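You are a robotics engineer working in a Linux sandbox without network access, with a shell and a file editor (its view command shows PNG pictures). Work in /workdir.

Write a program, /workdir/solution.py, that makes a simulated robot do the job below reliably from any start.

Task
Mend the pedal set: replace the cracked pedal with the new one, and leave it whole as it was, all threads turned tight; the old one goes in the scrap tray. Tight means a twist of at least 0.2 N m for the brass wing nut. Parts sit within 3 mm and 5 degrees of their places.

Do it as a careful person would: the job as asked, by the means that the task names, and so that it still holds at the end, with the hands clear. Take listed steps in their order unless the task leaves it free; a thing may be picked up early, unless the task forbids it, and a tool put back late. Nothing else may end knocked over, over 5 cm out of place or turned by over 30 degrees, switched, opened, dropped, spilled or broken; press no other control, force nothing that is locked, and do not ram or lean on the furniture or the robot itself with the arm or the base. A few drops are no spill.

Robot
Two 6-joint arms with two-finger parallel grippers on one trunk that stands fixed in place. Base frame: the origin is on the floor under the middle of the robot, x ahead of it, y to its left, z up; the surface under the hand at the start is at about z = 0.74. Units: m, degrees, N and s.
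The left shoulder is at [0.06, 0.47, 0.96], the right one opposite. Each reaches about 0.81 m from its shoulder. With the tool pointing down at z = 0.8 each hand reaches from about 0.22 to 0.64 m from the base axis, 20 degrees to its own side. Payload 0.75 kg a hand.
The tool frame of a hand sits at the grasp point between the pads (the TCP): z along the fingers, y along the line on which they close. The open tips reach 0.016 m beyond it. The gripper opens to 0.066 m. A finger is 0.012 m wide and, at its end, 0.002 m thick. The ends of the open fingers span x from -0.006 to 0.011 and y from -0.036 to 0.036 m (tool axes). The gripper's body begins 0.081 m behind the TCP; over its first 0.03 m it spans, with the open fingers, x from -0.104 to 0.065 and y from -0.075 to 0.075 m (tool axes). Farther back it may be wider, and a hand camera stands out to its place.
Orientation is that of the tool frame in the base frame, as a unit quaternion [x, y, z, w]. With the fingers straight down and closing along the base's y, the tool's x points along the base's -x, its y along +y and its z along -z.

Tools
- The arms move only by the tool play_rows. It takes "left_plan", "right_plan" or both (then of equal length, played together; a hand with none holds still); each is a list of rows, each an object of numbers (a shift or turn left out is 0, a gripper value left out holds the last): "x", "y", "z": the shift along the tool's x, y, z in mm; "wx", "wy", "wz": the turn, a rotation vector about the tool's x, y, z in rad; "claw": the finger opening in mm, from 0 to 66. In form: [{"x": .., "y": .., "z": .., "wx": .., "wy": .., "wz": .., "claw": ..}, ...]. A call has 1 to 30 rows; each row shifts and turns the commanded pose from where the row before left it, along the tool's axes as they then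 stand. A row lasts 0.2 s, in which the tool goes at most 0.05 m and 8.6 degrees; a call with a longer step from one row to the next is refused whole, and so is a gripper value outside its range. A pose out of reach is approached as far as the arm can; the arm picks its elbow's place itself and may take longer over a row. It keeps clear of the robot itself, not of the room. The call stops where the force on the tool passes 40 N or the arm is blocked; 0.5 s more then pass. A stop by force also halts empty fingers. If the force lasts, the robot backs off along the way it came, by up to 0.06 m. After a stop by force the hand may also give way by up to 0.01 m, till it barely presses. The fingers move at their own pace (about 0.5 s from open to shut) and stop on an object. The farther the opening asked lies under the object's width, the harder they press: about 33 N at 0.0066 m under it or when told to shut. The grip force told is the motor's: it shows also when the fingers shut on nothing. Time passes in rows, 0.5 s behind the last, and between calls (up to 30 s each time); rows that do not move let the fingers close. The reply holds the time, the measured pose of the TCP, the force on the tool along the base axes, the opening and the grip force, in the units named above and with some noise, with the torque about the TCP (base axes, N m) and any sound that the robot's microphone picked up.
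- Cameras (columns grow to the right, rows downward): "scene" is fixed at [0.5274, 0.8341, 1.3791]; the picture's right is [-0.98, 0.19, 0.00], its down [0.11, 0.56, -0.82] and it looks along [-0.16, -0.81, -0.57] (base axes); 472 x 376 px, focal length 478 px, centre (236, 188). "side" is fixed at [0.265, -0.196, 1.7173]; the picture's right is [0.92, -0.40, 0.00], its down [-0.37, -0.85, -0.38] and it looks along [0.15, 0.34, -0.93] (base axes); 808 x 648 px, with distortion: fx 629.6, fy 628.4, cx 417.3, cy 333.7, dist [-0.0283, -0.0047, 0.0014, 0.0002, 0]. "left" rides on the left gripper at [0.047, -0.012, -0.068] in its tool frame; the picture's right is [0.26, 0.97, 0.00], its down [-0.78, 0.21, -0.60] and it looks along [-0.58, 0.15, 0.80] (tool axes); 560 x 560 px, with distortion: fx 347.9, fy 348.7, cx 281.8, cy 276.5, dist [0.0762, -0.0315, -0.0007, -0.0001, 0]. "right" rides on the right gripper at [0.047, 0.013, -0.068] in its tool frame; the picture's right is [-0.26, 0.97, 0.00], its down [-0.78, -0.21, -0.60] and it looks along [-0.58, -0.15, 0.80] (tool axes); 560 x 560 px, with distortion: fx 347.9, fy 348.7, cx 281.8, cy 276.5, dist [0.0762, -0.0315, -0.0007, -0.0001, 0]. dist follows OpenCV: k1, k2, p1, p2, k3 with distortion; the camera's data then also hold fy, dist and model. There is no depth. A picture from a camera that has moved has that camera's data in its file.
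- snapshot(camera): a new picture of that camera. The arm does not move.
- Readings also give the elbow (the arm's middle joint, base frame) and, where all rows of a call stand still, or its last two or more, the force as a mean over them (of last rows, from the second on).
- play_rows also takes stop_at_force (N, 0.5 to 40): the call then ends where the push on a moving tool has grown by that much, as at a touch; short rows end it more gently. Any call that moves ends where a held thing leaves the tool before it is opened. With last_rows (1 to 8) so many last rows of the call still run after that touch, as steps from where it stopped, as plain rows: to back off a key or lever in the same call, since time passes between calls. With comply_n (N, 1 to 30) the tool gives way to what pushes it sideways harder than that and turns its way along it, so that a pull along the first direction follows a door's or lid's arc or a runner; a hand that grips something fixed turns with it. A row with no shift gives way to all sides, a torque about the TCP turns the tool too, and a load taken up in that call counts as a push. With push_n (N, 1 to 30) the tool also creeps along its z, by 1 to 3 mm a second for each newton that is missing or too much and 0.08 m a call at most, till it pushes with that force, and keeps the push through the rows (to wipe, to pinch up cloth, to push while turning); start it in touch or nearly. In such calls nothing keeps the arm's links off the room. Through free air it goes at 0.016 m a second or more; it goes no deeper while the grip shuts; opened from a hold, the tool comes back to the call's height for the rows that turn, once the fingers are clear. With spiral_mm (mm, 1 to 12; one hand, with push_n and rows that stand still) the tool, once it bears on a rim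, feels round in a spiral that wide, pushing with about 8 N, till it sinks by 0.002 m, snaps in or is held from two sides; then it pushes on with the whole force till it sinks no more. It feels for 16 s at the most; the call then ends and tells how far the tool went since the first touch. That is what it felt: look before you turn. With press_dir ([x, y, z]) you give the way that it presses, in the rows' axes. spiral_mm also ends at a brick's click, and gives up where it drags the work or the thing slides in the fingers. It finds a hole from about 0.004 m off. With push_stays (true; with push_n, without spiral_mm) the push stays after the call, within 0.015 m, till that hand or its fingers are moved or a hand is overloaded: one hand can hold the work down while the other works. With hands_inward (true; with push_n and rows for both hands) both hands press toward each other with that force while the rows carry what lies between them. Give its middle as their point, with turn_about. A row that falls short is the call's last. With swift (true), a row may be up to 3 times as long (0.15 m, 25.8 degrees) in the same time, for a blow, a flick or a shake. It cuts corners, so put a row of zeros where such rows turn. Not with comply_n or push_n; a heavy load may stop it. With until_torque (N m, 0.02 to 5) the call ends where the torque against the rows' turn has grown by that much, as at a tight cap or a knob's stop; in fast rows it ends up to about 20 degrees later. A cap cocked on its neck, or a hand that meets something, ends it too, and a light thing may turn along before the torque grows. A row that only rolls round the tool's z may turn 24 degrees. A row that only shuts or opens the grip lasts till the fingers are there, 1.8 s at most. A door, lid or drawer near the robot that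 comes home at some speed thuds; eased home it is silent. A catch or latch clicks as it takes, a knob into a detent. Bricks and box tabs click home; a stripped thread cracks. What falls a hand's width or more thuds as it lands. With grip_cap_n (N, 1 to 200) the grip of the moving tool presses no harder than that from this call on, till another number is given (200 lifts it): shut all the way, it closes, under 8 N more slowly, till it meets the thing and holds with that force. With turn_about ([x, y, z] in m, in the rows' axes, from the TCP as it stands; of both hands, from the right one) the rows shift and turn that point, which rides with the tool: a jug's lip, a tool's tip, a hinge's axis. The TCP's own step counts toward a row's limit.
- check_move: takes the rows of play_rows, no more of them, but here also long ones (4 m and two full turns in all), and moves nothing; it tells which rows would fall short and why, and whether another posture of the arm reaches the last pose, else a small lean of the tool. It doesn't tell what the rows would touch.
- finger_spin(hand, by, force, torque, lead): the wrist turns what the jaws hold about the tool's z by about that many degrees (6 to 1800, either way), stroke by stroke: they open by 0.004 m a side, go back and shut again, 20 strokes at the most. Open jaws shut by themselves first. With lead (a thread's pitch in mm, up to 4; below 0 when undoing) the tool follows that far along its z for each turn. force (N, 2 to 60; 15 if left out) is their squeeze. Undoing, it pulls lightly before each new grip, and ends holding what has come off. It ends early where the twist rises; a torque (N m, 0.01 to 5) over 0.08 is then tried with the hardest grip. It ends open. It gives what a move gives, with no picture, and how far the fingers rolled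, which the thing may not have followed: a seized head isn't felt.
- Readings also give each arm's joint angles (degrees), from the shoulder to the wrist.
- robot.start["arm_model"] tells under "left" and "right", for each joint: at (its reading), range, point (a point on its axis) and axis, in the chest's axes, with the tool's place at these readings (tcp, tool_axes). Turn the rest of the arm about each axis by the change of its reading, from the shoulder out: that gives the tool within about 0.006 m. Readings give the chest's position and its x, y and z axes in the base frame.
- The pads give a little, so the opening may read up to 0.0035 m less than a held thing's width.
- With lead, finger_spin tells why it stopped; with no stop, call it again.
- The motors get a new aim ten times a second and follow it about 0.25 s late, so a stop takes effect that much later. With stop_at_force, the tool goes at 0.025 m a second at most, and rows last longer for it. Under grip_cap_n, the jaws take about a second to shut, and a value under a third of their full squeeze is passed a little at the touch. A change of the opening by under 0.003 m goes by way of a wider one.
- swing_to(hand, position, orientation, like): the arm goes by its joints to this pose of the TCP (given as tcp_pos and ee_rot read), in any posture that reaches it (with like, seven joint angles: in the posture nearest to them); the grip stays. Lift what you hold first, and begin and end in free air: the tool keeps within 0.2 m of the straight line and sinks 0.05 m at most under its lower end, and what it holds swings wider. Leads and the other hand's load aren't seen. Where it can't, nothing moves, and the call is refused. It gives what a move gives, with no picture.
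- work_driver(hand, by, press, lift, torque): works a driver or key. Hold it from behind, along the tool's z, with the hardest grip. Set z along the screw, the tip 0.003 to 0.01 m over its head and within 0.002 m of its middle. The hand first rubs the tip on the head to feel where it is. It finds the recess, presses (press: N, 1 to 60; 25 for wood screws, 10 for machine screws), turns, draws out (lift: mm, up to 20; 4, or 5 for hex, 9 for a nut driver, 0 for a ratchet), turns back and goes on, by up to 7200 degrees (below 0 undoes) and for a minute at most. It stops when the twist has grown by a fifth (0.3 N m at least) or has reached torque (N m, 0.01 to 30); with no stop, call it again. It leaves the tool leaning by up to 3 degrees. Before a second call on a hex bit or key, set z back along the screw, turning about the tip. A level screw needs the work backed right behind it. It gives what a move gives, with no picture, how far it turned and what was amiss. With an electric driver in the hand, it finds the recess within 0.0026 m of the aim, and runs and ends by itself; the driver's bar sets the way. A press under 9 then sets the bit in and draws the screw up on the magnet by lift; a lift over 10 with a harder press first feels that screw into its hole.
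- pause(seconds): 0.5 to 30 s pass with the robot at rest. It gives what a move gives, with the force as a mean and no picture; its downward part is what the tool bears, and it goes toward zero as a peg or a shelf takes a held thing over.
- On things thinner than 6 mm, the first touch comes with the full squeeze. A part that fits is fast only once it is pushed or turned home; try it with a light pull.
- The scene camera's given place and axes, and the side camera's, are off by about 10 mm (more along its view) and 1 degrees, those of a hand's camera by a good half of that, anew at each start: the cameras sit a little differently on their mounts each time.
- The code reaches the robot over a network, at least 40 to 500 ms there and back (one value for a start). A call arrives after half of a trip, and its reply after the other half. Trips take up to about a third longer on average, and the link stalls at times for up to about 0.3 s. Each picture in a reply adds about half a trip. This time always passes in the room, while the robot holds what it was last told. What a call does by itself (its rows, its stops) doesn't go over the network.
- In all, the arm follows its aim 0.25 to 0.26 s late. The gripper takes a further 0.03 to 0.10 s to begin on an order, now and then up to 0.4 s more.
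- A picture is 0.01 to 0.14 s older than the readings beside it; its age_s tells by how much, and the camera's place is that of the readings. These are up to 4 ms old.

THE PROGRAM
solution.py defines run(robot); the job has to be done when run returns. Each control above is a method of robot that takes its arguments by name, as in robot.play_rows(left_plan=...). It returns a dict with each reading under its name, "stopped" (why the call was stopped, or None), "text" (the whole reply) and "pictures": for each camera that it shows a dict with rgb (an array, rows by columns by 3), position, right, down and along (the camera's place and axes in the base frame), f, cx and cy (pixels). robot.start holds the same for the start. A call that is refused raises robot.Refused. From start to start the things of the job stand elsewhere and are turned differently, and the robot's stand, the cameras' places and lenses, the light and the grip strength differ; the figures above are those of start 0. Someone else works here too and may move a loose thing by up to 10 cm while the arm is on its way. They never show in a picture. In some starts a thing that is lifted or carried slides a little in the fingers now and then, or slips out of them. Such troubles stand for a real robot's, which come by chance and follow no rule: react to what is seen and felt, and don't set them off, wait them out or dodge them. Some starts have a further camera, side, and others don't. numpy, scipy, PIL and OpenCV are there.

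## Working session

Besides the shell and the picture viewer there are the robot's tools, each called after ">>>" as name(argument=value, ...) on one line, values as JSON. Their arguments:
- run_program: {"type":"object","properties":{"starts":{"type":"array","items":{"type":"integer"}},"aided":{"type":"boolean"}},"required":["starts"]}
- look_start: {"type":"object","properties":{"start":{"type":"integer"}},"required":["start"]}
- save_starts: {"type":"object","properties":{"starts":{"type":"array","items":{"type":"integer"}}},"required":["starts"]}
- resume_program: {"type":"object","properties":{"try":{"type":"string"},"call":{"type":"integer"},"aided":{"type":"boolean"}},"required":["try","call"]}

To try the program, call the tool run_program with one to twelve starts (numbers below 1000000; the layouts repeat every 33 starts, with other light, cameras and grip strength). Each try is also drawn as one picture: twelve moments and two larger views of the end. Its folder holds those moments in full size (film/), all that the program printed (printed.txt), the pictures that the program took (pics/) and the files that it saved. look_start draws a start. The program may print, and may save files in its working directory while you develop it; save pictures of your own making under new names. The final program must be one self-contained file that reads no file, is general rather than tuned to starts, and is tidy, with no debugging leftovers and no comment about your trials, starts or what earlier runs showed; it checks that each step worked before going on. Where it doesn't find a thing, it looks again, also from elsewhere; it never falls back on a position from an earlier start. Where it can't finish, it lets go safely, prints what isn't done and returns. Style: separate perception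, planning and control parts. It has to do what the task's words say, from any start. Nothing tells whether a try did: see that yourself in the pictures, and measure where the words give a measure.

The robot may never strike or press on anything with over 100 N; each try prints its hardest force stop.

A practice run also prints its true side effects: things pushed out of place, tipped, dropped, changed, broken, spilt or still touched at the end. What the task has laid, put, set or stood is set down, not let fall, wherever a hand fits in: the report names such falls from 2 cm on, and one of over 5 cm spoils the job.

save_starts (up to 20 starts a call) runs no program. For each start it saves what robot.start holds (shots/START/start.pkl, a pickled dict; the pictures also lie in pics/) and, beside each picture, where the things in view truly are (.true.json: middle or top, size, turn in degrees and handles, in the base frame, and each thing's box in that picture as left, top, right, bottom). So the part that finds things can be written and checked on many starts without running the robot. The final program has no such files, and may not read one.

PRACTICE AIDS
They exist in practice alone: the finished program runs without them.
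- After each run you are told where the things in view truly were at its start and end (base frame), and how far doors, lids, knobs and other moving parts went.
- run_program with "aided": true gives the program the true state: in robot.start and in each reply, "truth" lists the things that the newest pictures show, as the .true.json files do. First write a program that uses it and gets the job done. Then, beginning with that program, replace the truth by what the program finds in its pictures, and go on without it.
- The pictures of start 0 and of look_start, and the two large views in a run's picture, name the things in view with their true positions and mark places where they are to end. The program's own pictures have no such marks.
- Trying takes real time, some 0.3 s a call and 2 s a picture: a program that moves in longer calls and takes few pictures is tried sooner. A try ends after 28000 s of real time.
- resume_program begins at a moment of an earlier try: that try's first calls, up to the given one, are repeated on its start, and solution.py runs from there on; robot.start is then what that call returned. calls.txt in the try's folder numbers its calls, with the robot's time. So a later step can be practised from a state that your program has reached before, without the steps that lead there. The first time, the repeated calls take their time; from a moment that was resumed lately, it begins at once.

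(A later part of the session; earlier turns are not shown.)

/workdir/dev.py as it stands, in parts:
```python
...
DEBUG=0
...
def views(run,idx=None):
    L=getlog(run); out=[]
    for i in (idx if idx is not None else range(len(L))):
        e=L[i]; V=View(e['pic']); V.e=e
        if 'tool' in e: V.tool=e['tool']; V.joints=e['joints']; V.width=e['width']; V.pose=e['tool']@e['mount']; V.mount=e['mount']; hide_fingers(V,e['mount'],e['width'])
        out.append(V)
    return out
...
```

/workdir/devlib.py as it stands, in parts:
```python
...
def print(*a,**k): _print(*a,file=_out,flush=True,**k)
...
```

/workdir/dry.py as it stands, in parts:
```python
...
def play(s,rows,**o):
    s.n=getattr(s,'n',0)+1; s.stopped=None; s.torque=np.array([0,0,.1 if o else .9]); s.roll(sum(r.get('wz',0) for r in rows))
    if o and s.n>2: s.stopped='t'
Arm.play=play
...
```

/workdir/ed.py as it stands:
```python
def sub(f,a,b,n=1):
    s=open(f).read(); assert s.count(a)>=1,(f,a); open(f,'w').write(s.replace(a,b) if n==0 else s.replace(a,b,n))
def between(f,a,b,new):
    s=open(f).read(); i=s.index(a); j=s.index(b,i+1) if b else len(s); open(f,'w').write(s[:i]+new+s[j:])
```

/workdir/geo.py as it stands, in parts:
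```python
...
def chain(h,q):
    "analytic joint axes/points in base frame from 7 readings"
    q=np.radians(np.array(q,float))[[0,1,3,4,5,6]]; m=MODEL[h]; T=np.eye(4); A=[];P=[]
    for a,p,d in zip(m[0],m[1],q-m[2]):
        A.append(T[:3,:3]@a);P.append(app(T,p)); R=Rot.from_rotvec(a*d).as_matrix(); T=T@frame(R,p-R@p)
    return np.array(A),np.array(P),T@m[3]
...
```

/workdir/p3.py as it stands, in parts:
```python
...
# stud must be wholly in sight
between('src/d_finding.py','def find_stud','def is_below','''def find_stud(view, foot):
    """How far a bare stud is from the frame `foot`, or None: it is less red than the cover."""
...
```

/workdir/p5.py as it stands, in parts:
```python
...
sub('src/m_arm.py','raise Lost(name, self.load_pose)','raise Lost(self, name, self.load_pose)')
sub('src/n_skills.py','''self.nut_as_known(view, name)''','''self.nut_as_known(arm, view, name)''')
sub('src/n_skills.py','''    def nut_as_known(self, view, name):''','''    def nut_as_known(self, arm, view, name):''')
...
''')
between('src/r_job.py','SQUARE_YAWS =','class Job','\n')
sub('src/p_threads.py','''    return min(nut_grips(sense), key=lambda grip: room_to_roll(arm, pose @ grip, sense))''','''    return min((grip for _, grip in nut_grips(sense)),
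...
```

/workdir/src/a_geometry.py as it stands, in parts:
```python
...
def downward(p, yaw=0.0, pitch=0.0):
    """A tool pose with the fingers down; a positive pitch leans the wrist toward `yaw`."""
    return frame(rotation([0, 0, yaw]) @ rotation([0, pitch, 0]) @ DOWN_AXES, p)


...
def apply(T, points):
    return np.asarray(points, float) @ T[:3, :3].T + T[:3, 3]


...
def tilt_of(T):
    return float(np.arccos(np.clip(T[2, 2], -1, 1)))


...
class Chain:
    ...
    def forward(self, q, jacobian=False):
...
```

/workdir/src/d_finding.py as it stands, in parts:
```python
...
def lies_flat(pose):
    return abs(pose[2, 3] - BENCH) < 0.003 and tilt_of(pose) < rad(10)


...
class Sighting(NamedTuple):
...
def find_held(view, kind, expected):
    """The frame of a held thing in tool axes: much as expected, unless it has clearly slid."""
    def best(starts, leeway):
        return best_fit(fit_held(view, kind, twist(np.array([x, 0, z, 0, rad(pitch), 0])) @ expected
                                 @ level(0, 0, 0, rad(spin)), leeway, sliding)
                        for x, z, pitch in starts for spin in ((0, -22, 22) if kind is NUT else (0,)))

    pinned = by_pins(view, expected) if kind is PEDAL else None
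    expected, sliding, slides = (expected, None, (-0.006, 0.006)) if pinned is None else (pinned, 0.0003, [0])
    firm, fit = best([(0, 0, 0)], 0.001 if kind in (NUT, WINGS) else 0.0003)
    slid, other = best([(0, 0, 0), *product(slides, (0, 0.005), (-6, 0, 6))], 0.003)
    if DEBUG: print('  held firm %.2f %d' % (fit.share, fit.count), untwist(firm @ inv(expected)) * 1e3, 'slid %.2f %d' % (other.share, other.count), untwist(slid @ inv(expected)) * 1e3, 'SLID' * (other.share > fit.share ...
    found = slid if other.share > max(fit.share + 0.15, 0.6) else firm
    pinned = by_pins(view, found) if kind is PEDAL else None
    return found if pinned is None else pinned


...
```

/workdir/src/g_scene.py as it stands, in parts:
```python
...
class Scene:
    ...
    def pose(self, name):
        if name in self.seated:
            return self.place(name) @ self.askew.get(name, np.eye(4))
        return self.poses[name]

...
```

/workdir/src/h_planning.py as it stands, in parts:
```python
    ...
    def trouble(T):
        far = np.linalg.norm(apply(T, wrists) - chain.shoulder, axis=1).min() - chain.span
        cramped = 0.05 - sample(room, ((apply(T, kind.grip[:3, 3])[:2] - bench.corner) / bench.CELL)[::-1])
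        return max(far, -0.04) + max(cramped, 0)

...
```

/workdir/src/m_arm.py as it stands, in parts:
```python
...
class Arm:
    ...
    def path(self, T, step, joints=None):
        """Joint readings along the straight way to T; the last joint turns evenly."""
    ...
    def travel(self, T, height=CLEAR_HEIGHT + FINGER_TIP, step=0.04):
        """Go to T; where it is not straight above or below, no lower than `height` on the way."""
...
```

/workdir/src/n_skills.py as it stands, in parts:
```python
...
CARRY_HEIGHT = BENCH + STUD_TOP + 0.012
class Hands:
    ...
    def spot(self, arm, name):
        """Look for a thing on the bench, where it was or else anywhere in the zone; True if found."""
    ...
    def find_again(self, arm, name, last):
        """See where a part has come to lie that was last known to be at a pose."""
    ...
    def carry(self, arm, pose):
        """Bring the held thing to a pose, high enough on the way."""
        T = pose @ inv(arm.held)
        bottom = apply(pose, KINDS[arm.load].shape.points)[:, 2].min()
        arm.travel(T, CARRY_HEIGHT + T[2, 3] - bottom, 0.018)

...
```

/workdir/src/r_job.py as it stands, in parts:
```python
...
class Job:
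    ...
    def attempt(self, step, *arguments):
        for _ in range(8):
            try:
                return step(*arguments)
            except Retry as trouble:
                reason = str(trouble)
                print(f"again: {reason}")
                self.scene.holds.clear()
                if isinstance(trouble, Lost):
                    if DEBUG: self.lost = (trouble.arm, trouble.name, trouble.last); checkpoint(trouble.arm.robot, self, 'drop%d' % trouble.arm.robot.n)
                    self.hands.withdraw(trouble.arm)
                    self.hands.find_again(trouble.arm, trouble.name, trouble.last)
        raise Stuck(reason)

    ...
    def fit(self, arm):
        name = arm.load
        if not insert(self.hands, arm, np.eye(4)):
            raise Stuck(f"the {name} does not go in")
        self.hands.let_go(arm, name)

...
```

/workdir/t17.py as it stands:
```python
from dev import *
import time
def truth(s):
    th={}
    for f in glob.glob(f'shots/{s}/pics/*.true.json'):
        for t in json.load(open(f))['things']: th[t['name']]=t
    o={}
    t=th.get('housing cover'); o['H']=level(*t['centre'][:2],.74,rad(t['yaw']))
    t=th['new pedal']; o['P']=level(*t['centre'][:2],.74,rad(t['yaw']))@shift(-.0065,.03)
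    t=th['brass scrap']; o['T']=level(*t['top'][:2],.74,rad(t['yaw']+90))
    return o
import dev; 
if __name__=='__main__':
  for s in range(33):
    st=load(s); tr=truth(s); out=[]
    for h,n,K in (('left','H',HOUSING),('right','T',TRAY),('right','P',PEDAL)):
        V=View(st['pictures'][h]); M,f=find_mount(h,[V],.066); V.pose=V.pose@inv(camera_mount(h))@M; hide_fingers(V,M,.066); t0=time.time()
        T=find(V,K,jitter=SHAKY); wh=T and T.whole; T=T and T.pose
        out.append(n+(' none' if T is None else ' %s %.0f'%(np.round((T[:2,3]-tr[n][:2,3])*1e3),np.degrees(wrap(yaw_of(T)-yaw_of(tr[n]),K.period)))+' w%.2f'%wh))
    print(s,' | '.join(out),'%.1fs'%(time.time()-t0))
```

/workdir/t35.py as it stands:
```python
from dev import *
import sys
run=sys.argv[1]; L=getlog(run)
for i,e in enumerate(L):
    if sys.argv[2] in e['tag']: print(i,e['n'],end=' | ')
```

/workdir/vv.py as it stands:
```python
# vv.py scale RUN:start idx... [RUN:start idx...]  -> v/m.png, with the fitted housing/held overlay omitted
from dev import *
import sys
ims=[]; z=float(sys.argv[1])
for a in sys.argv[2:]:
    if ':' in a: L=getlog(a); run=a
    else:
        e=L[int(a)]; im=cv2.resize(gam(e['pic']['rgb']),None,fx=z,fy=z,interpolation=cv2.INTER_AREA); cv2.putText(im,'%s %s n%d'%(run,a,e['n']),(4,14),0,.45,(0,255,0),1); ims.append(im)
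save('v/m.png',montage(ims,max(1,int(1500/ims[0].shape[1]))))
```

>>> resume_program(try="036_start27", call=454)

```text
start 27: the program ran to its end; ended at 1622 s after 435 calls; force stops 14, the hardest at 62 N; side effects: none; picture: runs/037_start27/film.png
truly, at the start (base frame, m): pedal housing middle [0.45, 0.276, 0.783], turned -75.0 degrees; left pedal middle [0.404, 0.332, 0.779], turned -75.0 degrees; middle pedal middle [0.421, 0.268, 0.779], turned -75.0 degrees; new pedal middle [0.508, -0.016, 0.75], turned -102.0 degrees; housing cover middle [0.45, 0.276, 0.815], turned -75.0 degrees; brass wing nut middle [0.443, 0.369, 0.822], turned -75.0 degrees; brass wing nut middle [0.492, 0.192, 0.822], turned -75.0 degrees; cracked pedal middle [0.439, 0.204, 0.779], turned -75.0 degrees; brass scrap top [0.477, -0.202, 0.744], turned -90.0 degrees; felt hammer head middle [0.388, 0.565, 0.779], turned -90.0 degrees; felt hammer head middle [0.388, 0.597, 0.779], turned -90.0 degrees; felt hammer head middle [0.388, 0.629, 0.779], turned -90.0 degrees; hammer rest rail middle [0.482, 0.492, 0.748], turned -1.0 degrees; felt hammer head middle [0.388, 0.661, 0.779], turned -90.0 degrees; scrap tray middle [0.477, -0.202, 0.754], turned -90.0 degrees; head rack middle [0.384, 0.645, 0.761], turned -90.0 degrees
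truly, at the end (base frame, m): pedal housing middle [0.321, 0.014, 0.783], turned -114.0 degrees; left pedal middle [0.321, 0.086, 0.779], turned -114.0 degrees; middle pedal middle [0.294, 0.026, 0.779], turned -115.0 degrees; new pedal middle [0.296, -0.153, 0.75], turned 90.0 degrees; keeper bar middle [0.392, 0.413, 0.746], turned 178.0 degrees; housing cover middle [0.415, 0.299, 0.759], turned 178.0 degrees; brass wing nut middle [0.486, 0.173, 0.749], turned -158.0 degrees; brass wing nut middle [0.269, -0.131, 0.747], turned -29.0 degrees; cracked pedal middle [0.482, -0.216, 0.754], turned -87.0 degrees; brass scrap top [0.481, -0.22, 0.744], turned -86.0 degrees; scrap tray middle [0.481, -0.22, 0.754], turned -86.0 degrees; felt hammer head middle [0.388, 0.565, 0.779], turned -90.0 degrees; felt hammer head middle [0.388, 0.597, 0.779], turned -90.0 degrees; white mailer left inner wall middle [0.405, -0.393, 0.741], turned to 0.0 degrees (shut 90.0, open 0.0); felt hammer head middle [0.388, 0.629, 0.779], turned -90.0 degrees; white mailer left wall top middle [0.405, -0.425, 0.741], turned to 0.0 degrees (shut 90.0, open 0.0)
truly, parts that move: white mailer left front ear turns from 90 (shut) to 0 (open) degrees: -0 at the start, -0 to -0 on the way, -0 at the end; white mailer left outer wall turns from 90 (shut) to 0 (open) degrees: -0 at the start, -0 to -0 on the way, -0 at the end; white mailer front wall turns from 90 (shut) to 0 (open) degrees: 0 at the start, 0 to 0 on the way, 0 at the end; white mailer left wall top turns from 90 (shut) to 0 (open) degrees: 0 at the start, 0 to 0 on the way, 0 at the end; white mailer left inner wall turns from 90 (shut) to 0 (open) degrees: 0 at the start, 0 to 0 on the way, 0 at the end; white mailer left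 back ear turns from 90 (shut) to 0 (open) degrees: 0 at the start, 0 to 0 on the way, 0 at the end
FAILED c1newpedal 887 Stuck('the fingers do not get round the new pedal')
```

```bash
cd /workdir; grep -v "^   ease\|  along\|  width" runs/037_start27/trace.txt | cut -c1-175 | head -150; cat dry.out | tr '\n' ' '
```

```text
== c0newpedal call 454 t 813 cpu 1
 seek new pedal True (array([426.55, -96.61]), '-91.1', '1.00')
  recheck new pedal [  0.94  -3.88 -10.73]
  recheck new pedal [ 0.4   0.05 12.08]
  reach new pedal [0.66 0.02 0.7  1.54 4.1  3.89]
  pins 0.39 2.2
  held firm 0.76 58 [-0.11 -0.03 -1.46  0.49 -0.3   4.83] slid 0.75 57 [-0.16 -0.08 -0.66  0.55 -6.6   2.93] 
  pins 0.39 0.2
  pins 0.37 -0.0
  held firm 0.72 55 [-0.16  0.01 -0.05  0.42  0.25  1.1 ] slid 0.74 55 [ 0.56  0.04 -0.44  0.04 -6.33  0.34] 
  pins 0.37 0.2
  TRAP new pedal [374.33 -13.87 842.58]
again: the new pedal is not where it should be
CHECKPOINT drop478 call 478
  fallen [353.34 -79.46 740.18] -91 4 0.72 271 [0.6  0.83 0.76] 10 next 0.30
 seek new pedal True (array([355.15, -80.75]), '-91.1', '0.76')
 lift right [-0.04  0.   -0.    0.55 -0.    3.09] [ 0.37 -0.1 ] 90.0
  recheck new pedal [ 0.56 -3.62 -5.47]
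  recheck new pedal [-0.    5.15  0.05]
  recheck new pedal [-0.07 -0.09  0.31]
  reach new pedal [-0.06 -0.07  0.11  0.88 -3.21  2.57]
  pins 0.06 3.4
  held firm 0.84 52 [-0.14 -0.1  -1.38  0.34  3.27 -1.64] slid 0.84 52 [ -0.13  -0.9    1.92  -5.15 -35.69 -12.87] 
  pins 0.06 1.2
  pins 0.07 1.2
  held firm 0.79 48 [-0.09  0.05 -0.17  1.31  1.81  0.49] slid 0.84 54 [ -3.48  -0.6    4.4   -0.99 -12.57  -7.21] 
  pins 0.07 1.0
  pins 0.00 -6.0
  held firm 0.21 13 [-0.02  0.13 -0.7  -1.96 -0.88 -0.3 ] slid 0.28 18 [  -4.63    0.24    7.38   -0.15 -125.59    2.53] 
  pins 0.00 -2.2
  lay new pedal [  5.47  -2.12   2.19 -11.94 -10.78  -6.65] [ 8.9 22.4 25.5]
 seek new pedal True None
 seek new pedal False None
 seek new pedal False (array([373.8 , -84.34]), '60.6', '0.57')
 seek new pedal True None
 seek new pedal False None
  fallen [369.69 -99.67 770.46] 65 13 0.72 305 [0.79 0.63 0.73] 5 next 0.57
 lift right [0. 0. 0. 0. 0. 0.] [ 0.37 -0.1 ] 90.0
  track freely 0.83 n 90 [-0.51 -0.63  0.99 -2.95 19.81  0.13] [0.33 0.33 0.49 2.98 7.53 1.51]
  reach new pedal [-0.13 -0.93  0.84  4.37  2.6   4.96]
  pins 0.26 0.4
  held firm 0.82 60 [ 0.39  0.02 -1.02 -0.06 -6.97 -4.8 ] slid 0.84 63 [-0.43 -0.03 -0.62  0.21 -4.55 -4.62] 
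  pins 0.31 -0.2
  pins 0.01 -9.8
  held firm 0.23 18 [-0.23 -0.08 -3.48  0.39 -0.15  0.77] slid 0.33 25 [ -7.41   0.11   6.82  -0.8  128.75   1.21] 
  pins 0.03 -3.4
again: the new pedal is not where it should be
CHECKPOINT drop565 call 565
  [570] heard: thud
  fallen [ 272.48 -179.28  733.12] 111 2 0.76 277 [0.72 0.79 0.78] 6 next 0.63
 lift right [0. 0. 0. 0. 0. 0.] [ 0.37 -0.1 ] 90.0
  track freely 0.71 n 76 [ -1.73   0.34   0.93 -61.7    0.14   0.2 ] [0.34 0.33 0.63 3.98 9.62 1.54]
  [582] stopped in row 1 (right hand): the force on the tool passed its limit at 41 N (the readings are from after the stop); the commanded pose is now the measured one
  reach new pedal [ 0.6   0.07 -5.44 -2.34 -5.24 -5.76]
again: the fingers do not get round the new pedal
 lift right [0.   0.   0.   0.   0.   3.14] [ 0.37 -0.1 ] 90.0
  track freely 0.75 n 79 [  1.1    0.96   0.26  19.03   0.19 -15.8 ] [0.34 0.53 0.64 6.21 9.15 1.8 ]
  [597] stopped in row 1 (right hand): the force on the tool passed its limit at 40 N (the readings are from after the stop); the commanded pose is now the measured one
  reach new pedal [ 1.77 -1.45 -4.6   7.15  5.41 -2.68]
again: the fingers do not get round the new pedal
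 lift right [-0.01  0.    0.    0.    0.    3.14] [ 0.37 -0.1 ] 90.0
  track freely 0.73 n 80 [ 0.24 -0.02 -0.1  16.36 -5.19  3.33] [0.34 0.56 0.61 5.77 8.05 1.56]
  [608] stopped in row 2 (right hand): the force on the tool passed its limit at 40 N (the readings are from after the stop); the commanded pose is now the measured one
  reach new pedal [ 0.01  1.16 -7.2   2.54 -1.33 -5.15]
again: the fingers do not get round the new pedal
 lift right [0.01 0.   0.   0.   0.   0.  ] [ 0.37 -0.1 ] 90.0
  track freely 0.73 n 81 [ -1.47  -0.95  -0.01 -33.99   7.67  12.12] [ 0.34  0.35  0.67  4.01 10.23  1.63]
  [617] stopped in row 1 (right hand): the force on the tool passed its limit at 47 N (the readings are from after the stop); the commanded pose is now the measured one
  reach new pedal [ 0.32  1.49 -5.72 -1.85 -5.24 -1.91]
again: the fingers do not get round the new pedal
 lift right [-0.01  0.    0.    0.    0.    0.  ] [ 0.37 -0.1 ] 90.0
  track freely 0.79 n 65 [-0.01  0.82  1.58  4.46  3.34  4.68] [ 0.35  0.33  0.74  5.27 10.88  1.96]
  [631] stopped in row 1 (right hand): the force on the tool passed its limit at 40 N (the readings are from after the stop); the commanded pose is now the measured one
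  reach new pedal [-1.74 -0.16 -4.91 -2.37 -6.47 -1.59]
again: the fingers do not get round the new pedal
 lift right [0.01 0.   0.   0.   0.   3.14] [ 0.37 -0.1 ] 90.0
  track freely 0.72 n 69 [  0.33   0.     0.12  -4.46  23.62 -14.43] [0.35 0.51 0.72 7.01 8.24 2.03]
  reach new pedal [ 1.41 -0.91 -3.24 -2.84  9.95 -6.89]
  pins 0.00 15.2
  held firm 0.58 33 [-0.06 -0.17 -2.14  2.28 -3.02 -3.54] slid 0.74 40 [ 11.69  -0.28  -0.01   2.29 -25.3    6.41] SLID
  pins 0.00 -16.4
  pins 0.00 -16.4
  held firm 0.31 16 [ 0.07 -0.1   0.25  0.64 -0.67  1.99] slid 0.53 29 [   8.52   -0.24    3.31    1.13 -245.66    2.38] SLID
  pins 0.00 -16.4
  [654] stopped in row 3 (right hand): the force on the tool passed its limit at 40 N (the readings are from after the stop); the commanded pose is now the measured one
  [656] stopped in row 6 (right hand): the force on the tool passed its limit at 40 N (the readings are from after the stop); the commanded pose is now the measured one
  lay new pedal [  5.78 -17.44  27.   -43.29 -45.32 -20.01] [3.2 3.9 0.3]
 seek new pedal True (array([369.57, -89.56]), '90.0', '1.00')
CHECKPOINT c0newpedal call 661
== c0bar call 661 t 1188 cpu 55
 seek bar True (array([383.1 , 419.72]), '-179.8', '1.00')
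  recheck bar [-1.28  0.14  1.62]
  reach bar [ 0.29  0.69  0.44  0.58 -1.67  1.56]
  held firm 0.90 73 [-0.46  0.02 -0.03  1.18 -2.86  1.19] slid 0.89 75 [-2.79  0.    0.05  0.02 -0.72  0.85] 
  TRAP bar [375.34 247.59 837.61]
again: the bar is not where it should be
CHECKPOINT drop680 call 680
  fallen [380.23 244.82 761.02] -153 11 0.93 414 [0.95 0.95 0.9 ] 26 next 0.86
 lift left [ 0.02 -0.   -0.   -0.55  0.    3.09] [0.38 0.42] 180.0
  track freely 0.86 n 78 [ 1.37 -0.03  2.92 -4.9  14.86  0.82] [ 0.43  0.37  0.43 19.26  6.69  1.4 ]
  reach bar [ 0.52  0.17  0.19 -1.08  3.68  0.75]
  held firm 0.62 50 [-0.48 -0.22  2.73 -4.41 -7.91  9.1 ] slid 0.77 64 [-5.   -0.15  2.13 -3.31  6.61  5.88] SLID
  held firm 0.84 70 [ 0.09 -0.09 -0.03 -1.37 -1.08  2.22] slid 0.84 70 [ 0.17 -0.09 -0.03 -1.37 -2.13  2.26] 
  lay bar [-0.23  0.8   0.57  3.94  3.72 -6.08] [-8.4  1.9  6.6]
 seek bar True (array([380.37, 420.31]), '179.6', '1.00')
CHECKPOINT c0bar call 711
== c0cover call 711 t 1287 cpu 74
 seek cover True (array([407.47, 307.13]), '-179.9', '1.00')
  recheck cover [-0.41 -0.09  1.19]
  reach cover [-0.21 -0.76  0.2   2.24 -0.19 -0.81]
  held firm 0.89 79 [ 0.14 -0.02  0.04  0.94 -0.91 -3.12] slid 0.89 79 [ 0.24 -0.02  0.06  1.02 -0.45 -3.19] 
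  TRAP cover [371.39 157.83 835.49]
again: the cover is not where it should be
CHECKPOINT drop730 call 730
  fallen [377.63 162.5  789.9 ] -121 24 0.95 503 [0.96 0.94 0.95] 6 next 0.58
 lift left [0. 0. 0. 0. 0. 0.] [0.41 0.31] 180.0
  track freely 0.93 n 99 [-0.15  0.42 -0.01 -0.07  1.5   1.57] [0.34 0.33 0.31 1.66 1.64 1.47]
  reach cover [-0.39  0.51  0.14 -2.95 -0.68 -0.57]
  held firm 0.92 83 [-0.3   0.02 -0.88  2.51  5.63  1.05] slid 0.90 81 [-0.4   0.02 -0.87  2.35  6.44  1.21] 
  held firm 0.92 83 [-0.03 -0.02  0.   -0.01  0.58  0.28] slid 0.92 83 [-0.04 -0.02  0.01 -0.03  0.63  0.28] 
  lay cover [ 0.81  1.03 -0.03  4.82 -3.84 -0.54] [-5.1  1.1  4.2]
 seek cover True (array([405.82, 306.23]), '179.8', '1.00')
CHECKPOINT c0cover call 760
== c1newpedal call 760 t 1379 cpu 93
 seek new pedal True None
 seek new pedal False None
 seek new pedal False None
 seek new pedal False None
  fallen [375.23 -94.27 786.92] 88 21 0.89 378 [0.89 0.86 0.91] 5 next 0.52
 lift right [0. 0. 0. 0. 0. 0.] [ 0.37 -0.1 ] 90.0
  track freely 0.81 n 92 [-1.   -0.44 -0.19 -4.91 22.61  0.26] [0.34 0.33 0.47 2.66 8.15 1.46]
  reach new pedal [-0.24 -0.51 -0.03  1.6   2.29 -2.7 ]
  pins 0.30 1.0
  held firm 0.85 63 [ 0.31  0.04 -0.5   1.   -7.61 -1.27] slid 0.84 63 [  0.19   0.01  -0.24   0.9  -13.44  -1.39] 
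  pins 0.28 -0.2
  pins 0.26 -0.0
  held firm 0.80 59 [ 0.17  0.01  0.05  0.4  -2.62 -0.09] slid 0.85 64 [-0.1   0.01  0.06  0.42 -5.03 -0.29] 
  pins 0.25 -0.2
  pins 0.08 -2.8
  held firm 0.26 19 [ 0.07  0.13 -2.05 -1.12  0.4   4.04] slid 0.31 23 [ -0.11   0.26   3.92  -1.1  104.1   -1.16] 
  pins 0.10 0.2
again: the new pedal is not where it should be
CHECKPOINT drop805 call 805
  [810] heard: thud
  fallen [ 270.57 -150.95  734.19] 91 0 0.71 235 [0.68 0.72 0.73] 11 next 0.22
 lift right [-0.03  0.    0.    0.    0.    3.14] [ 0.37 -0.1 ] 90.0
  track freely 0.62 n 70 [  0.05   0.55   0.22 -26.49 -42.11  -5.13] [0.34 0.6  0.61 5.93 8.9  1.51]
  [820] stopped in row 2 (right hand): the force on the tool passed its limit at 47 N (the readings are from after the stop); the commanded pose is now the measured one
  [821] stopped in row 5 (right hand): the force on the tool passed its limit at 48 N (the readings are from after the stop); the commanded pose is now the measured one
  reach new pedal [ -2.57  -1.44 -52.59  -7.51 -13.86  -3.13]
again: the left nut was tight before it was down again: the left nut was tight before it was down again: the left nut was tight before it was down again: the left nut was tight before it was down again: the left nut was tight before it was down again: the left nut was tight before it was down again: the left nut was tight before it was down again: the left nut was tight before it was down 0 19s ['slide left new pedal', 'STUCK the left nut was tight before it was down'] again: the left nut was tight before it was down again: the left nut was tight before it was down again: the left nut was tight before it was down again: the left nut was tight before it was down again: the left nut was tight before it was down again: the left nut was tight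 before it was down again: the left nut was tight before it was down again: the left nut was tight before it was down 1 16s ['STUCK the left nut was tight before it was down'] again: the left nut was tight before it was down again: the left nut was tight before it was down again: the left nut was tight before it was down again: the left nut was tight before it was down again: the left nut was tight before it was down again: the left nut was tight before it was down again: the left nut was tight before it was down again: the left nut was tight before it was down 2 14s ['STUCK the left nut was tight before it was down'] again: the left nut was tight before it was down again: the left nut was tight before it was down again: the left nut was tight before it was down again: the left nut was tight before it was down again: the left nut was tight before it was down again: the left nut was tight before it was down again: the left nut was tight before it was down again: the left nut was tight before it was down 3 11s ['STUCK the left nut was tight before it was down'] again: the left nut was tight before it was down again: the left nut was tight before it was down again: the left nut was tight before it was down again: the left nut was tight before it was down again: the left nut was tight before it was down again: the left nut was tight before it was down again: the left nut was tight before it was down again: the left nut was tight before it was down 4 16s ['STUCK the left nut was tight before it was down'] again: the left nut was tight before it was down again: the left nut was tight before it was down again: the left nut was tight before it was down again: the left nut was tight before it was down again: the left nut was tight before it was down again: the left nut was tight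 before it was down again: the left nut was tight before it was down again: the left nut was tight before it was down 5 19s ['STUCK the left nut was tight before it was down'] again: the left nut was tight before it was down again: the left nut was tight before it was down again: the left nut was tight before it was down again: the left nut was tight before it was down again: the left nut was tight before it was down again: the left nut was tight before it was down again: the left nut was tight before it was down again: the left nut was tight before it was down 6 14s ['STUCK the left nut was tight before it was down'] again: the left nut was tight before it was down again: the left nut was tight before it was down again: the left nut was tight before it was down again: the left nut was tight before it was down again: the left nut was tight before it was down again: the left nut was tight before it was down again: the left nut was tight before it was down again: the left nut was tight before it was down 7 20s ['STUCK the left nut was tight before it was down'] again: the left nut was tight before it was down again: the left nut was tight before it was down again: the left nut was tight before it was down again: the left nut was tight before it was down again: the left nut was tight before it was down again: the left nut was tight before it was down again: the left nut was tight before it was down again: the left nut was tight before it was down 8 13s ['STUCK the left nut was tight before it was down'] again: the left nut was tight before it was down again: the left nut was tight before it was down again: the left nut was tight before it was down again: the left nut was tight before it was down again: the left nut was tight before it was down again: the left nut was tight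 before it was down again: the left nut was tight before it was down again: the left nut was tight before it was down 9 20s ['STUCK the left nut was tight before it was down'] again: the left nut was tight before it was down again: the left nut was tight before it was down again: the left nut was tight before it was down again: the left nut was tight before it was down again: the left nut was tight before it was down again: the left nut was tight before it was down again: the left nut was tight before it was down again: the left nut was tight before it was down 10 13s ['STUCK the left nut was tight before it was down'] again: the left nut was tight before it was down again: the left nut was tight before it was down again: the left nut was tight before it was down again: the left nut was tight before it was down again: the left nut was tight before it was down again: the left nut was tight before it was down again: the left nut was tight before it was down again: the left nut was tight before it was down 11 13s ['STUCK the left nut was tight before it was down'] again: the left nut was tight before it was down again: the left nut was tight before it was down again: the left nut was tight before it was down again: the left nut was tight before it was down again: the left nut was tight before it was down again: the left nut was tight before it was down again: the left nut was tight before it was down again: the left nut was tight before it was down 12 13s ['STUCK the left nut was tight before it was down'] again: the left nut was tight before it was down again: the left nut was tight before it was down again: the left nut was tight before it was down again: the left nut was tight before it was down again: the left nut was tight before it was down again: the left nut was tight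 before it was down again: the left nut was tight before it was down again: the left nut was tight before it was down 13 13s ['STUCK the left nut was tight before it was down'] again: the left nut was tight before it was down again: the left nut was tight before it was down again: the left nut was tight before it was down again: the left nut was tight before it was down again: the left nut was tight before it was down again: the left nut was tight before it was down again: the left nut was tight before it was down again: the left nut was tight before it was down 14 15s ['STUCK the left nut was tight before it was down'] again: the left nut was tight before it was down again: the left nut was tight before it was down again: the left nut was tight before it was down again: the left nut was tight before it was down again: the left nut was tight before it was down again: the left nut was tight before it was down again: the left nut was tight before it was down again: the left nut was tight before it was down 15 15s ['STUCK the left nut was tight before it was down'] again: the left nut was tight before it was down again: the left nut was tight before it was down again: the left nut was tight before it was down again: the left nut was tight before it was down again: the left nut was tight before it was down again: the left nut was tight before it was down again: the left nut was tight before it was down again: the left nut was tight before it was down 16 15s ['STUCK the left nut was tight before it was down'] again: the left nut was tight before it was down again: the left nut was tight before it was down again: the left nut was tight before it was down again: the left nut was tight before it was down again: the left nut was tight before it was down again: the left nut was tight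 before it was down again: the left nut was tight before it was down again: the left nut was tight before it was down 17 18s ['STUCK the left nut was tight before it was down'] again: the left nut was tight before it was down again: the left nut was tight before it was down again: the left nut was tight before it was down again: the left nut was tight before it was down again: the left nut was tight before it was down again: the left nut was tight before it was down again: the left nut was tight before it was down again: the left nut was tight before it was down 18 17s ['STUCK the left nut was tight before it was down'] again: the left nut was tight before it was down again: the left nut was tight before it was down again: the left nut was tight before it was down again: the left nut was tight before it was down again: the left nut was tight before it was down again: the left nut was tight before it was down again: the left nut was tight before it was down again: the left nut was tight before it was down 19 12s ['STUCK the left nut was tight before it was down'] again: the left nut was tight before it was down again: the left nut was tight before it was down again: the left nut was tight before it was down again: the left nut was tight before it was down again: the left nut was tight before it was down again: the left nut was tight before it was down again: the left nut was tight before it was down again: the left nut was tight before it was down 20 14s ['STUCK the left nut was tight before it was down'] again: the left nut was tight before it was down again: the left nut was tight before it was down again: the left nut was tight before it was down again: the left nut was tight before it was down again: the left nut was tight before it was down again: the left nut was tight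 before it was down again: the left nut was tight before it was down again: the left nut was tight before it was down 21 16s ['STUCK the left nut was tight before it was down'] again: the left nut was tight before it was down again: the left nut was tight before it was down again: the left nut was tight before it was down again: the left nut was tight before it was down again: the left nut was tight before it was down again: the left nut was tight before it was down again: the left nut was tight before it was down again: the left nut was tight before it was down 22 16s ['slide right new pedal', 'STUCK the left nut was tight before it was down'] again: the left nut was tight before it was down again: the left nut was tight before it was down again: the left nut was tight before it was down again: the left nut was tight before it was down again: the left nut was tight before it was down again: the left nut was tight before it was down again: the left nut was tight before it was down again: the left nut was tight before it was down 23 19s ['STUCK the left nut was tight before it was down'] again: the left nut was tight before it was down again: the left nut was tight before it was down again: the left nut was tight before it was down again: the left nut was tight before it was down again: the left nut was tight before it was down again: the left nut was tight before it was down again: the left nut was tight before it was down again: the left nut was tight before it was down 24 22s ['slide right new pedal', 'slide left new pedal', 'STUCK the left nut was tight before it was down'] again: the left nut was tight before it was down again: the left nut was tight before it was down again: the left nut was tight before it was down again: the left nut was tight before it was down again: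 the left nut was tight before it was down again: the left nut was tight before it was down again: the left nut was tight before it was down again: the left nut was tight before it was down 25 16s ['STUCK the left nut was tight before it was down'] again: the left nut was tight before it was down again: the left nut was tight before it was down again: the left nut was tight before it was down again: the left nut was tight before it was down again: the left nut was tight before it was down again: the left nut was tight before it was down again: the left nut was tight before it was down again: the left nut was tight before it was down 26 16s ['STUCK the left nut was tight before it was down'] again: the left nut was tight before it was down again: the left nut was tight before it was down again: the left nut was tight before it was down again: the left nut was tight before it was down again: the left nut was tight before it was down again: the left nut was tight before it was down again: the left nut was tight before it was down again: the left nut was tight before it was down 27 18s ['STUCK the left nut was tight before it was down'] again: the left nut was tight before it was down again: the left nut was tight before it was down again: the left nut was tight before it was down again: the left nut was tight before it was down again: the left nut was tight before it was down again: the left nut was tight before it was down again: the left nut was tight before it was down again: the left nut was tight before it was down 28 12s ['STUCK the left nut was tight before it was down'] again: the left nut was tight before it was down again: the left nut was tight before it was down again: the left nut was tight before it was down again: the left nut was tight before it was down again: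 the left nut was tight before it was down again: the left nut was tight before it was down again: the left nut was tight before it was down again: the left nut was tight before it was down 29 23s ['STUCK the left nut was tight before it was down'] again: the left nut was tight before it was down again: the left nut was tight before it was down again: the left nut was tight before it was down again: the left nut was tight before it was down again: the left nut was tight before it was down again: the left nut was tight before it was down again: the left nut was tight before it was down again: the left nut was tight before it was down 30 13s ['STUCK the left nut was tight before it was down'] again: the left nut was tight before it was down again: the left nut was tight before it was down again: the left nut was tight before it was down again: the left nut was tight before it was down again: the left nut was tight before it was down again: the left nut was tight before it was down again: the left nut was tight before it was down again: the left nut was tight before it was down 31 14s ['STUCK the left nut was tight before it was down'] again: the left nut was tight before it was down again: the left nut was tight before it was down again: the left nut was tight before it was down again: the left nut was tight before it was down again: the left nut was tight before it was down again: the left nut was tight before it was down again: the left nut was tight before it was down again: the left nut was tight before it was down 32 16s ['STUCK the left nut was tight before it was down'] 
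```

```bash
cd /workdir; sed -i 's/if o and s.n>2: s.stopped/if o and s.n%16>11: s.stopped/' dry.py; python3 t35.py 37:27 c0newp; python3 vv.py 0.66 37:27 6 7 10 11 12 13 14 15 19 22 24 25
```

```text
0 457 | 1 460 | 2 461 | 3 471 | 4 473 | 5 475 | 6 484 | 7 486 | 8 489 | 9 491 | 10 494 | 11 495 | 12 496 | 13 501 | 14 503 | 15 505 | 16 508 | 17 517 | 18 520 | 19 522 | 20 525 | 21 527 | 22 529 | 23 531 | 24 533 | 25 535 | 26 537 | 27 540 | 28 543 | 29 558 | 30 560 | 31 562 | 32 571 | 33 573 | 34 576 | 35 579 | 36 588 | 37 602 | 38 614 | 39 622 | 40 637 | 41 648 | 42 650 | 43 652 | 44 661 | 
```

View /workdir/v/m.png

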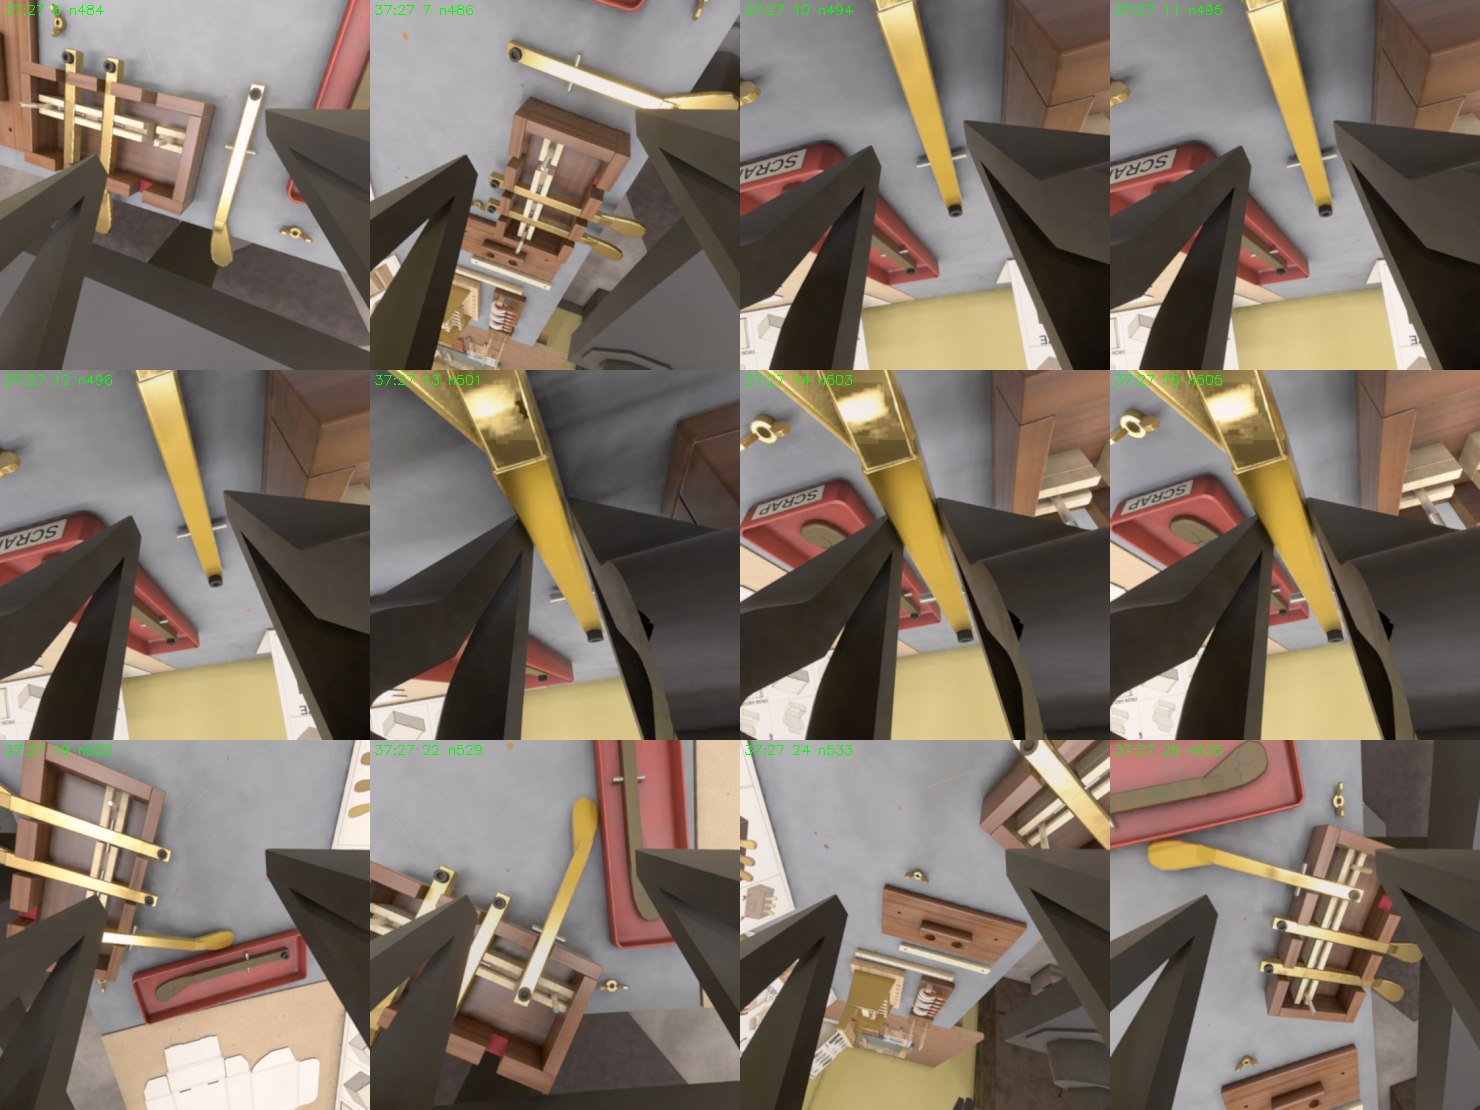

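```bash
cd /workdir; python3 vv.py 0.66 37:27 16 30 31 32 33 34 35 36
```

```text
(no output)
```

View /workdir/v/m.png

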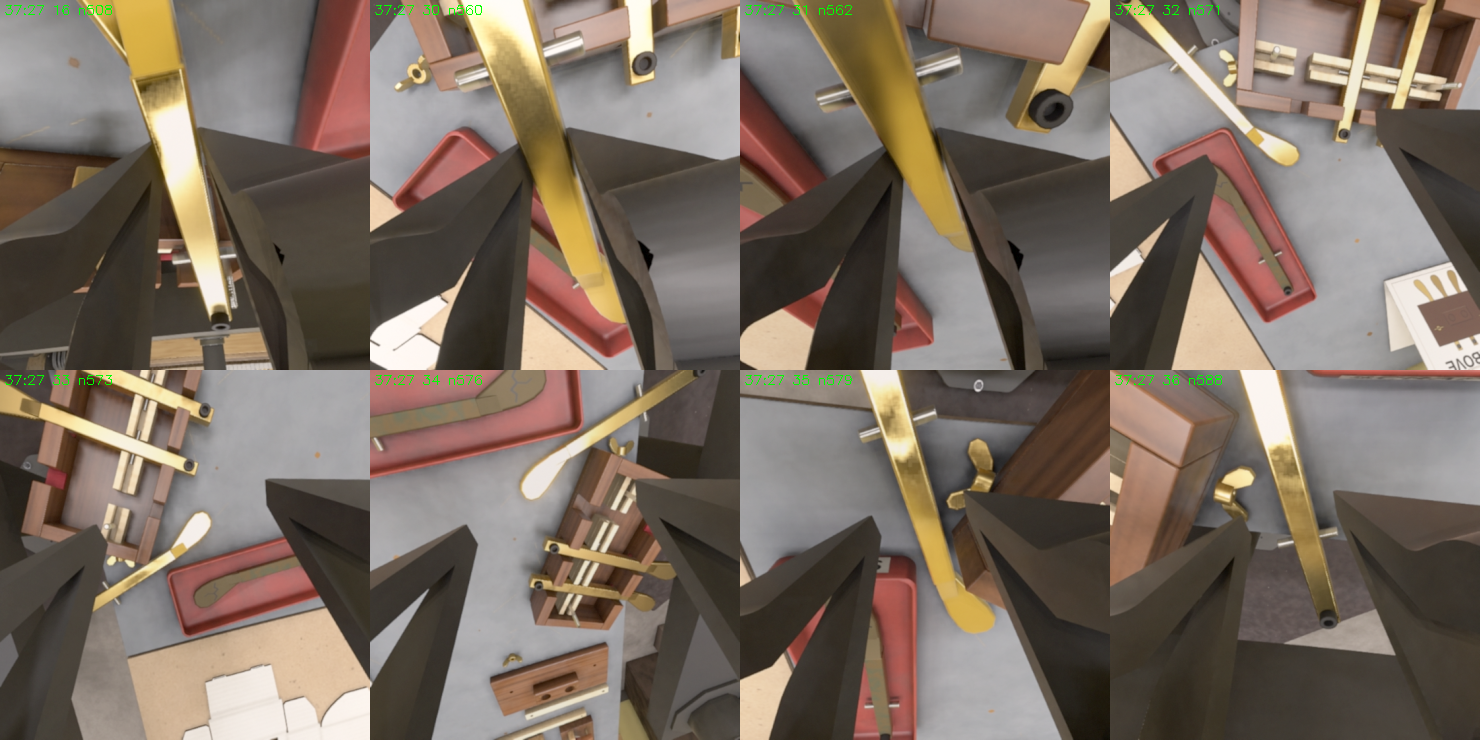

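```bash
cd /workdir; python3 - <<'E'
from ed import *
sub('src/n_skills.py','''        T = pose @ inv(arm.held)
        bottom = apply(pose, KINDS[arm.load].shape.points)[:, 2].min()
        arm.travel(T, CARRY_HEIGHT + T[2, 3] - bottom, 0.018)''','''        T, points = pose @ inv(arm.held), apply(arm.held, KINDS[arm.load].shape.points)
        hang = max(-(points @ arm.chain.forward(q + arm.offsets)[2, :3]).min()
                   for q in arm.path(T, 0.04))
        arm.travel(T, CARRY_HEIGHT + hang, 0.018)''')
sub('src/d_finding.py',"return abs(pose[2, 3] - BENCH) < 0.003 and","return pose[2, 3] < BENCH + 0.003 and")
sub('src/r_job.py',"""                    self.hands.find_again(trouble.arm, trouble.name, trouble.last)
""","""                    self.hands.spot(trouble.arm, "housing")
                    self.hands.find_again(trouble.arm, trouble.name, trouble.last)
""")
sub('src/d_finding.py',"""    if DEBUG: print('  held firm""","""    if max(fit.share, other.share) < 0.5 and kind in (PEDAL, BAR, COVER):
        sliding = None
        slid, other = best(product((-0.02, -0.01, 0, 0.01, 0.02), (0, 0.005), range(-32, 33, 8)), 0.003)
    if DEBUG: print('  held firm""")
E
cat > t50.py <<'E'
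from dev import *
import dev,time
dev.DEBUG=1
for run,idx in (('37:27',[30,31]),('36:31',range(62,76))):
    held=inv(downward([0,-.02 if run[:2]=='36' else -.015,.018],-np.pi/2))
    for v in views(run,idx):
        t=time.time(); held=find_held(v,PEDAL,held); print('   -> pitch %.1f'%np.degrees(tilt_of(held@downward([0,0,0]))),held[:3,3]*1e3,'%.1fs'%(time.time()-t))
E
python3 t50.py | cut -c1-190 | grep -v pins
```

```text
  held firm 0.84 61 [ 0.433  0.017 -1.689  0.158 -7.245 -4.826] slid 0.84 61 [  0.332   0.018  -1.717   0.463 -11.391  -4.893] 
   -> pitch 0.4 [15.502 -0.059 16.42 ] 0.1s
  held firm 0.21 16 [-0.206 -0.077 -3.621  0.351 -0.112  0.961] slid 0.69 48 [ -0.367   0.039  -0.635  -2.308 370.379  -1.396] SLID
   -> pitch 20.8 [20.028 -0.015  9.061] 1.5s
  held firm 0.59 42 [  0.05    0.318  -3.124  -0.619   5.37  -12.617] slid 0.86 61 [ 0.392 -0.007 -0.519 -1.481 66.144 -0.539] SLID
   -> pitch 3.8 [18.345  0.009 16.331] 0.2s
  held firm 0.89 63 [ 0.256 -0.02   0.191 -1.121  1.545 -2.724] slid 0.92 65 [ 0.291 -0.03   0.195 -1.52   4.151 -2.357] 
   -> pitch 3.9 [18.426 -0.041 16.508] 0.2s
  held firm 0.85 62 [-0.276  0.014 -0.152  0.747  4.625 -0.321] slid 0.89 65 [-0.159  0.025 -0.175  1.076  7.456  0.015] 
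   -> pitch 4.1 [18.426 -0.046 16.256] 0.2s
  held firm 0.51 36 [-0.096 -0.004 -2.394 -1.033  1.343 -6.308] slid 0.83 59 [ -0.198  -0.015  -1.216  -3.208 101.962  -5.667] SLID
   -> pitch 10.0 [18.407 -0.107 13.323] 0.2s
  held firm 0.45 32 [-0.184 -0.046 -0.694 -1.42   1.844 -2.833] slid 0.80 56 [  0.246   0.018  -1.459   1.57  113.306   2.099] SLID
   -> pitch 16.5 [17.74  -0.05  10.378] 0.2s
  held firm 0.83 58 [-0.214  0.017  0.216  0.883  3.948  0.924] slid 0.83 58 [-0.287  0.021  0.248  1.334  5.376  1.09 ] 
   -> pitch 16.7 [17.566 -0.026 10.523] 0.3s
  held firm 0.70 49 [ 0.024  0.048 -0.321  1.635  1.051 -0.141] slid 0.69 49 [-4.148 -0.012  1.587  2.821  9.139  1.764] 
   -> pitch 16.8 [17.601  0.002 10.184] 0.3s
  held firm 0.74 52 [ 0.011  0.036 -0.007  0.993  0.096 -0.607] slid 0.76 53 [ 0.01   0.039  0.014  1.014 -0.117 -0.759] 
   -> pitch 16.8 [17.613  0.018 10.175] 0.3s
  held firm 0.79 55 [ 0.047  0.047 -0.232  1.089  0.174 -0.16 ] slid 0.79 55 [ 0.094  0.05  -0.227  1.215  0.546 -0.177] 
   -> pitch 16.8 [17.662  0.051  9.94 ] 0.3s
  held firm 0.83 58 [ 0.08   0.051 -0.026  1.853 -0.381 -0.751] slid 0.84 59 [ 0.136  0.056 -0.017  2.146 -0.159 -0.826] 
   -> pitch 16.8 [17.738  0.07   9.921] 0.3s
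  held firm 0.79 55 [-0.173 -0.078  0.582 -1.775  2.694  1.281] slid 0.77 54 [-0.257 -0.08   0.628 -1.52   3.872  1.5  ] 
   -> pitch 16.9 [17.592  0.032 10.455] 0.3s
  held firm 0.76 53 [-0.024 -0.035 -0.143 -0.827  1.13   1.394] slid 0.79 57 [-4.126 -0.099  1.794  0.328  9.393  3.932] 
   -> pitch 17.0 [17.579  0.03  10.293] 0.3s
  held firm 0.77 54 [-0.021 -0.017  0.047 -1.233  1.174 -0.262] slid 0.82 59 [-4.336 -0.057  1.891  0.026  8.321  1.48 ] 
   -> pitch 17.0 [17.57   0.021 10.319] 0.3s
  held firm 0.34 24 [-0.13   0.01   2.118 -0.611  0.07  -0.52 ] slid 0.67 47 [ -3.085  -0.061   2.175   3.972 167.143   3.767] SLID
   -> pitch 26.6 [15.957 -0.006  9.426] 0.3s
```

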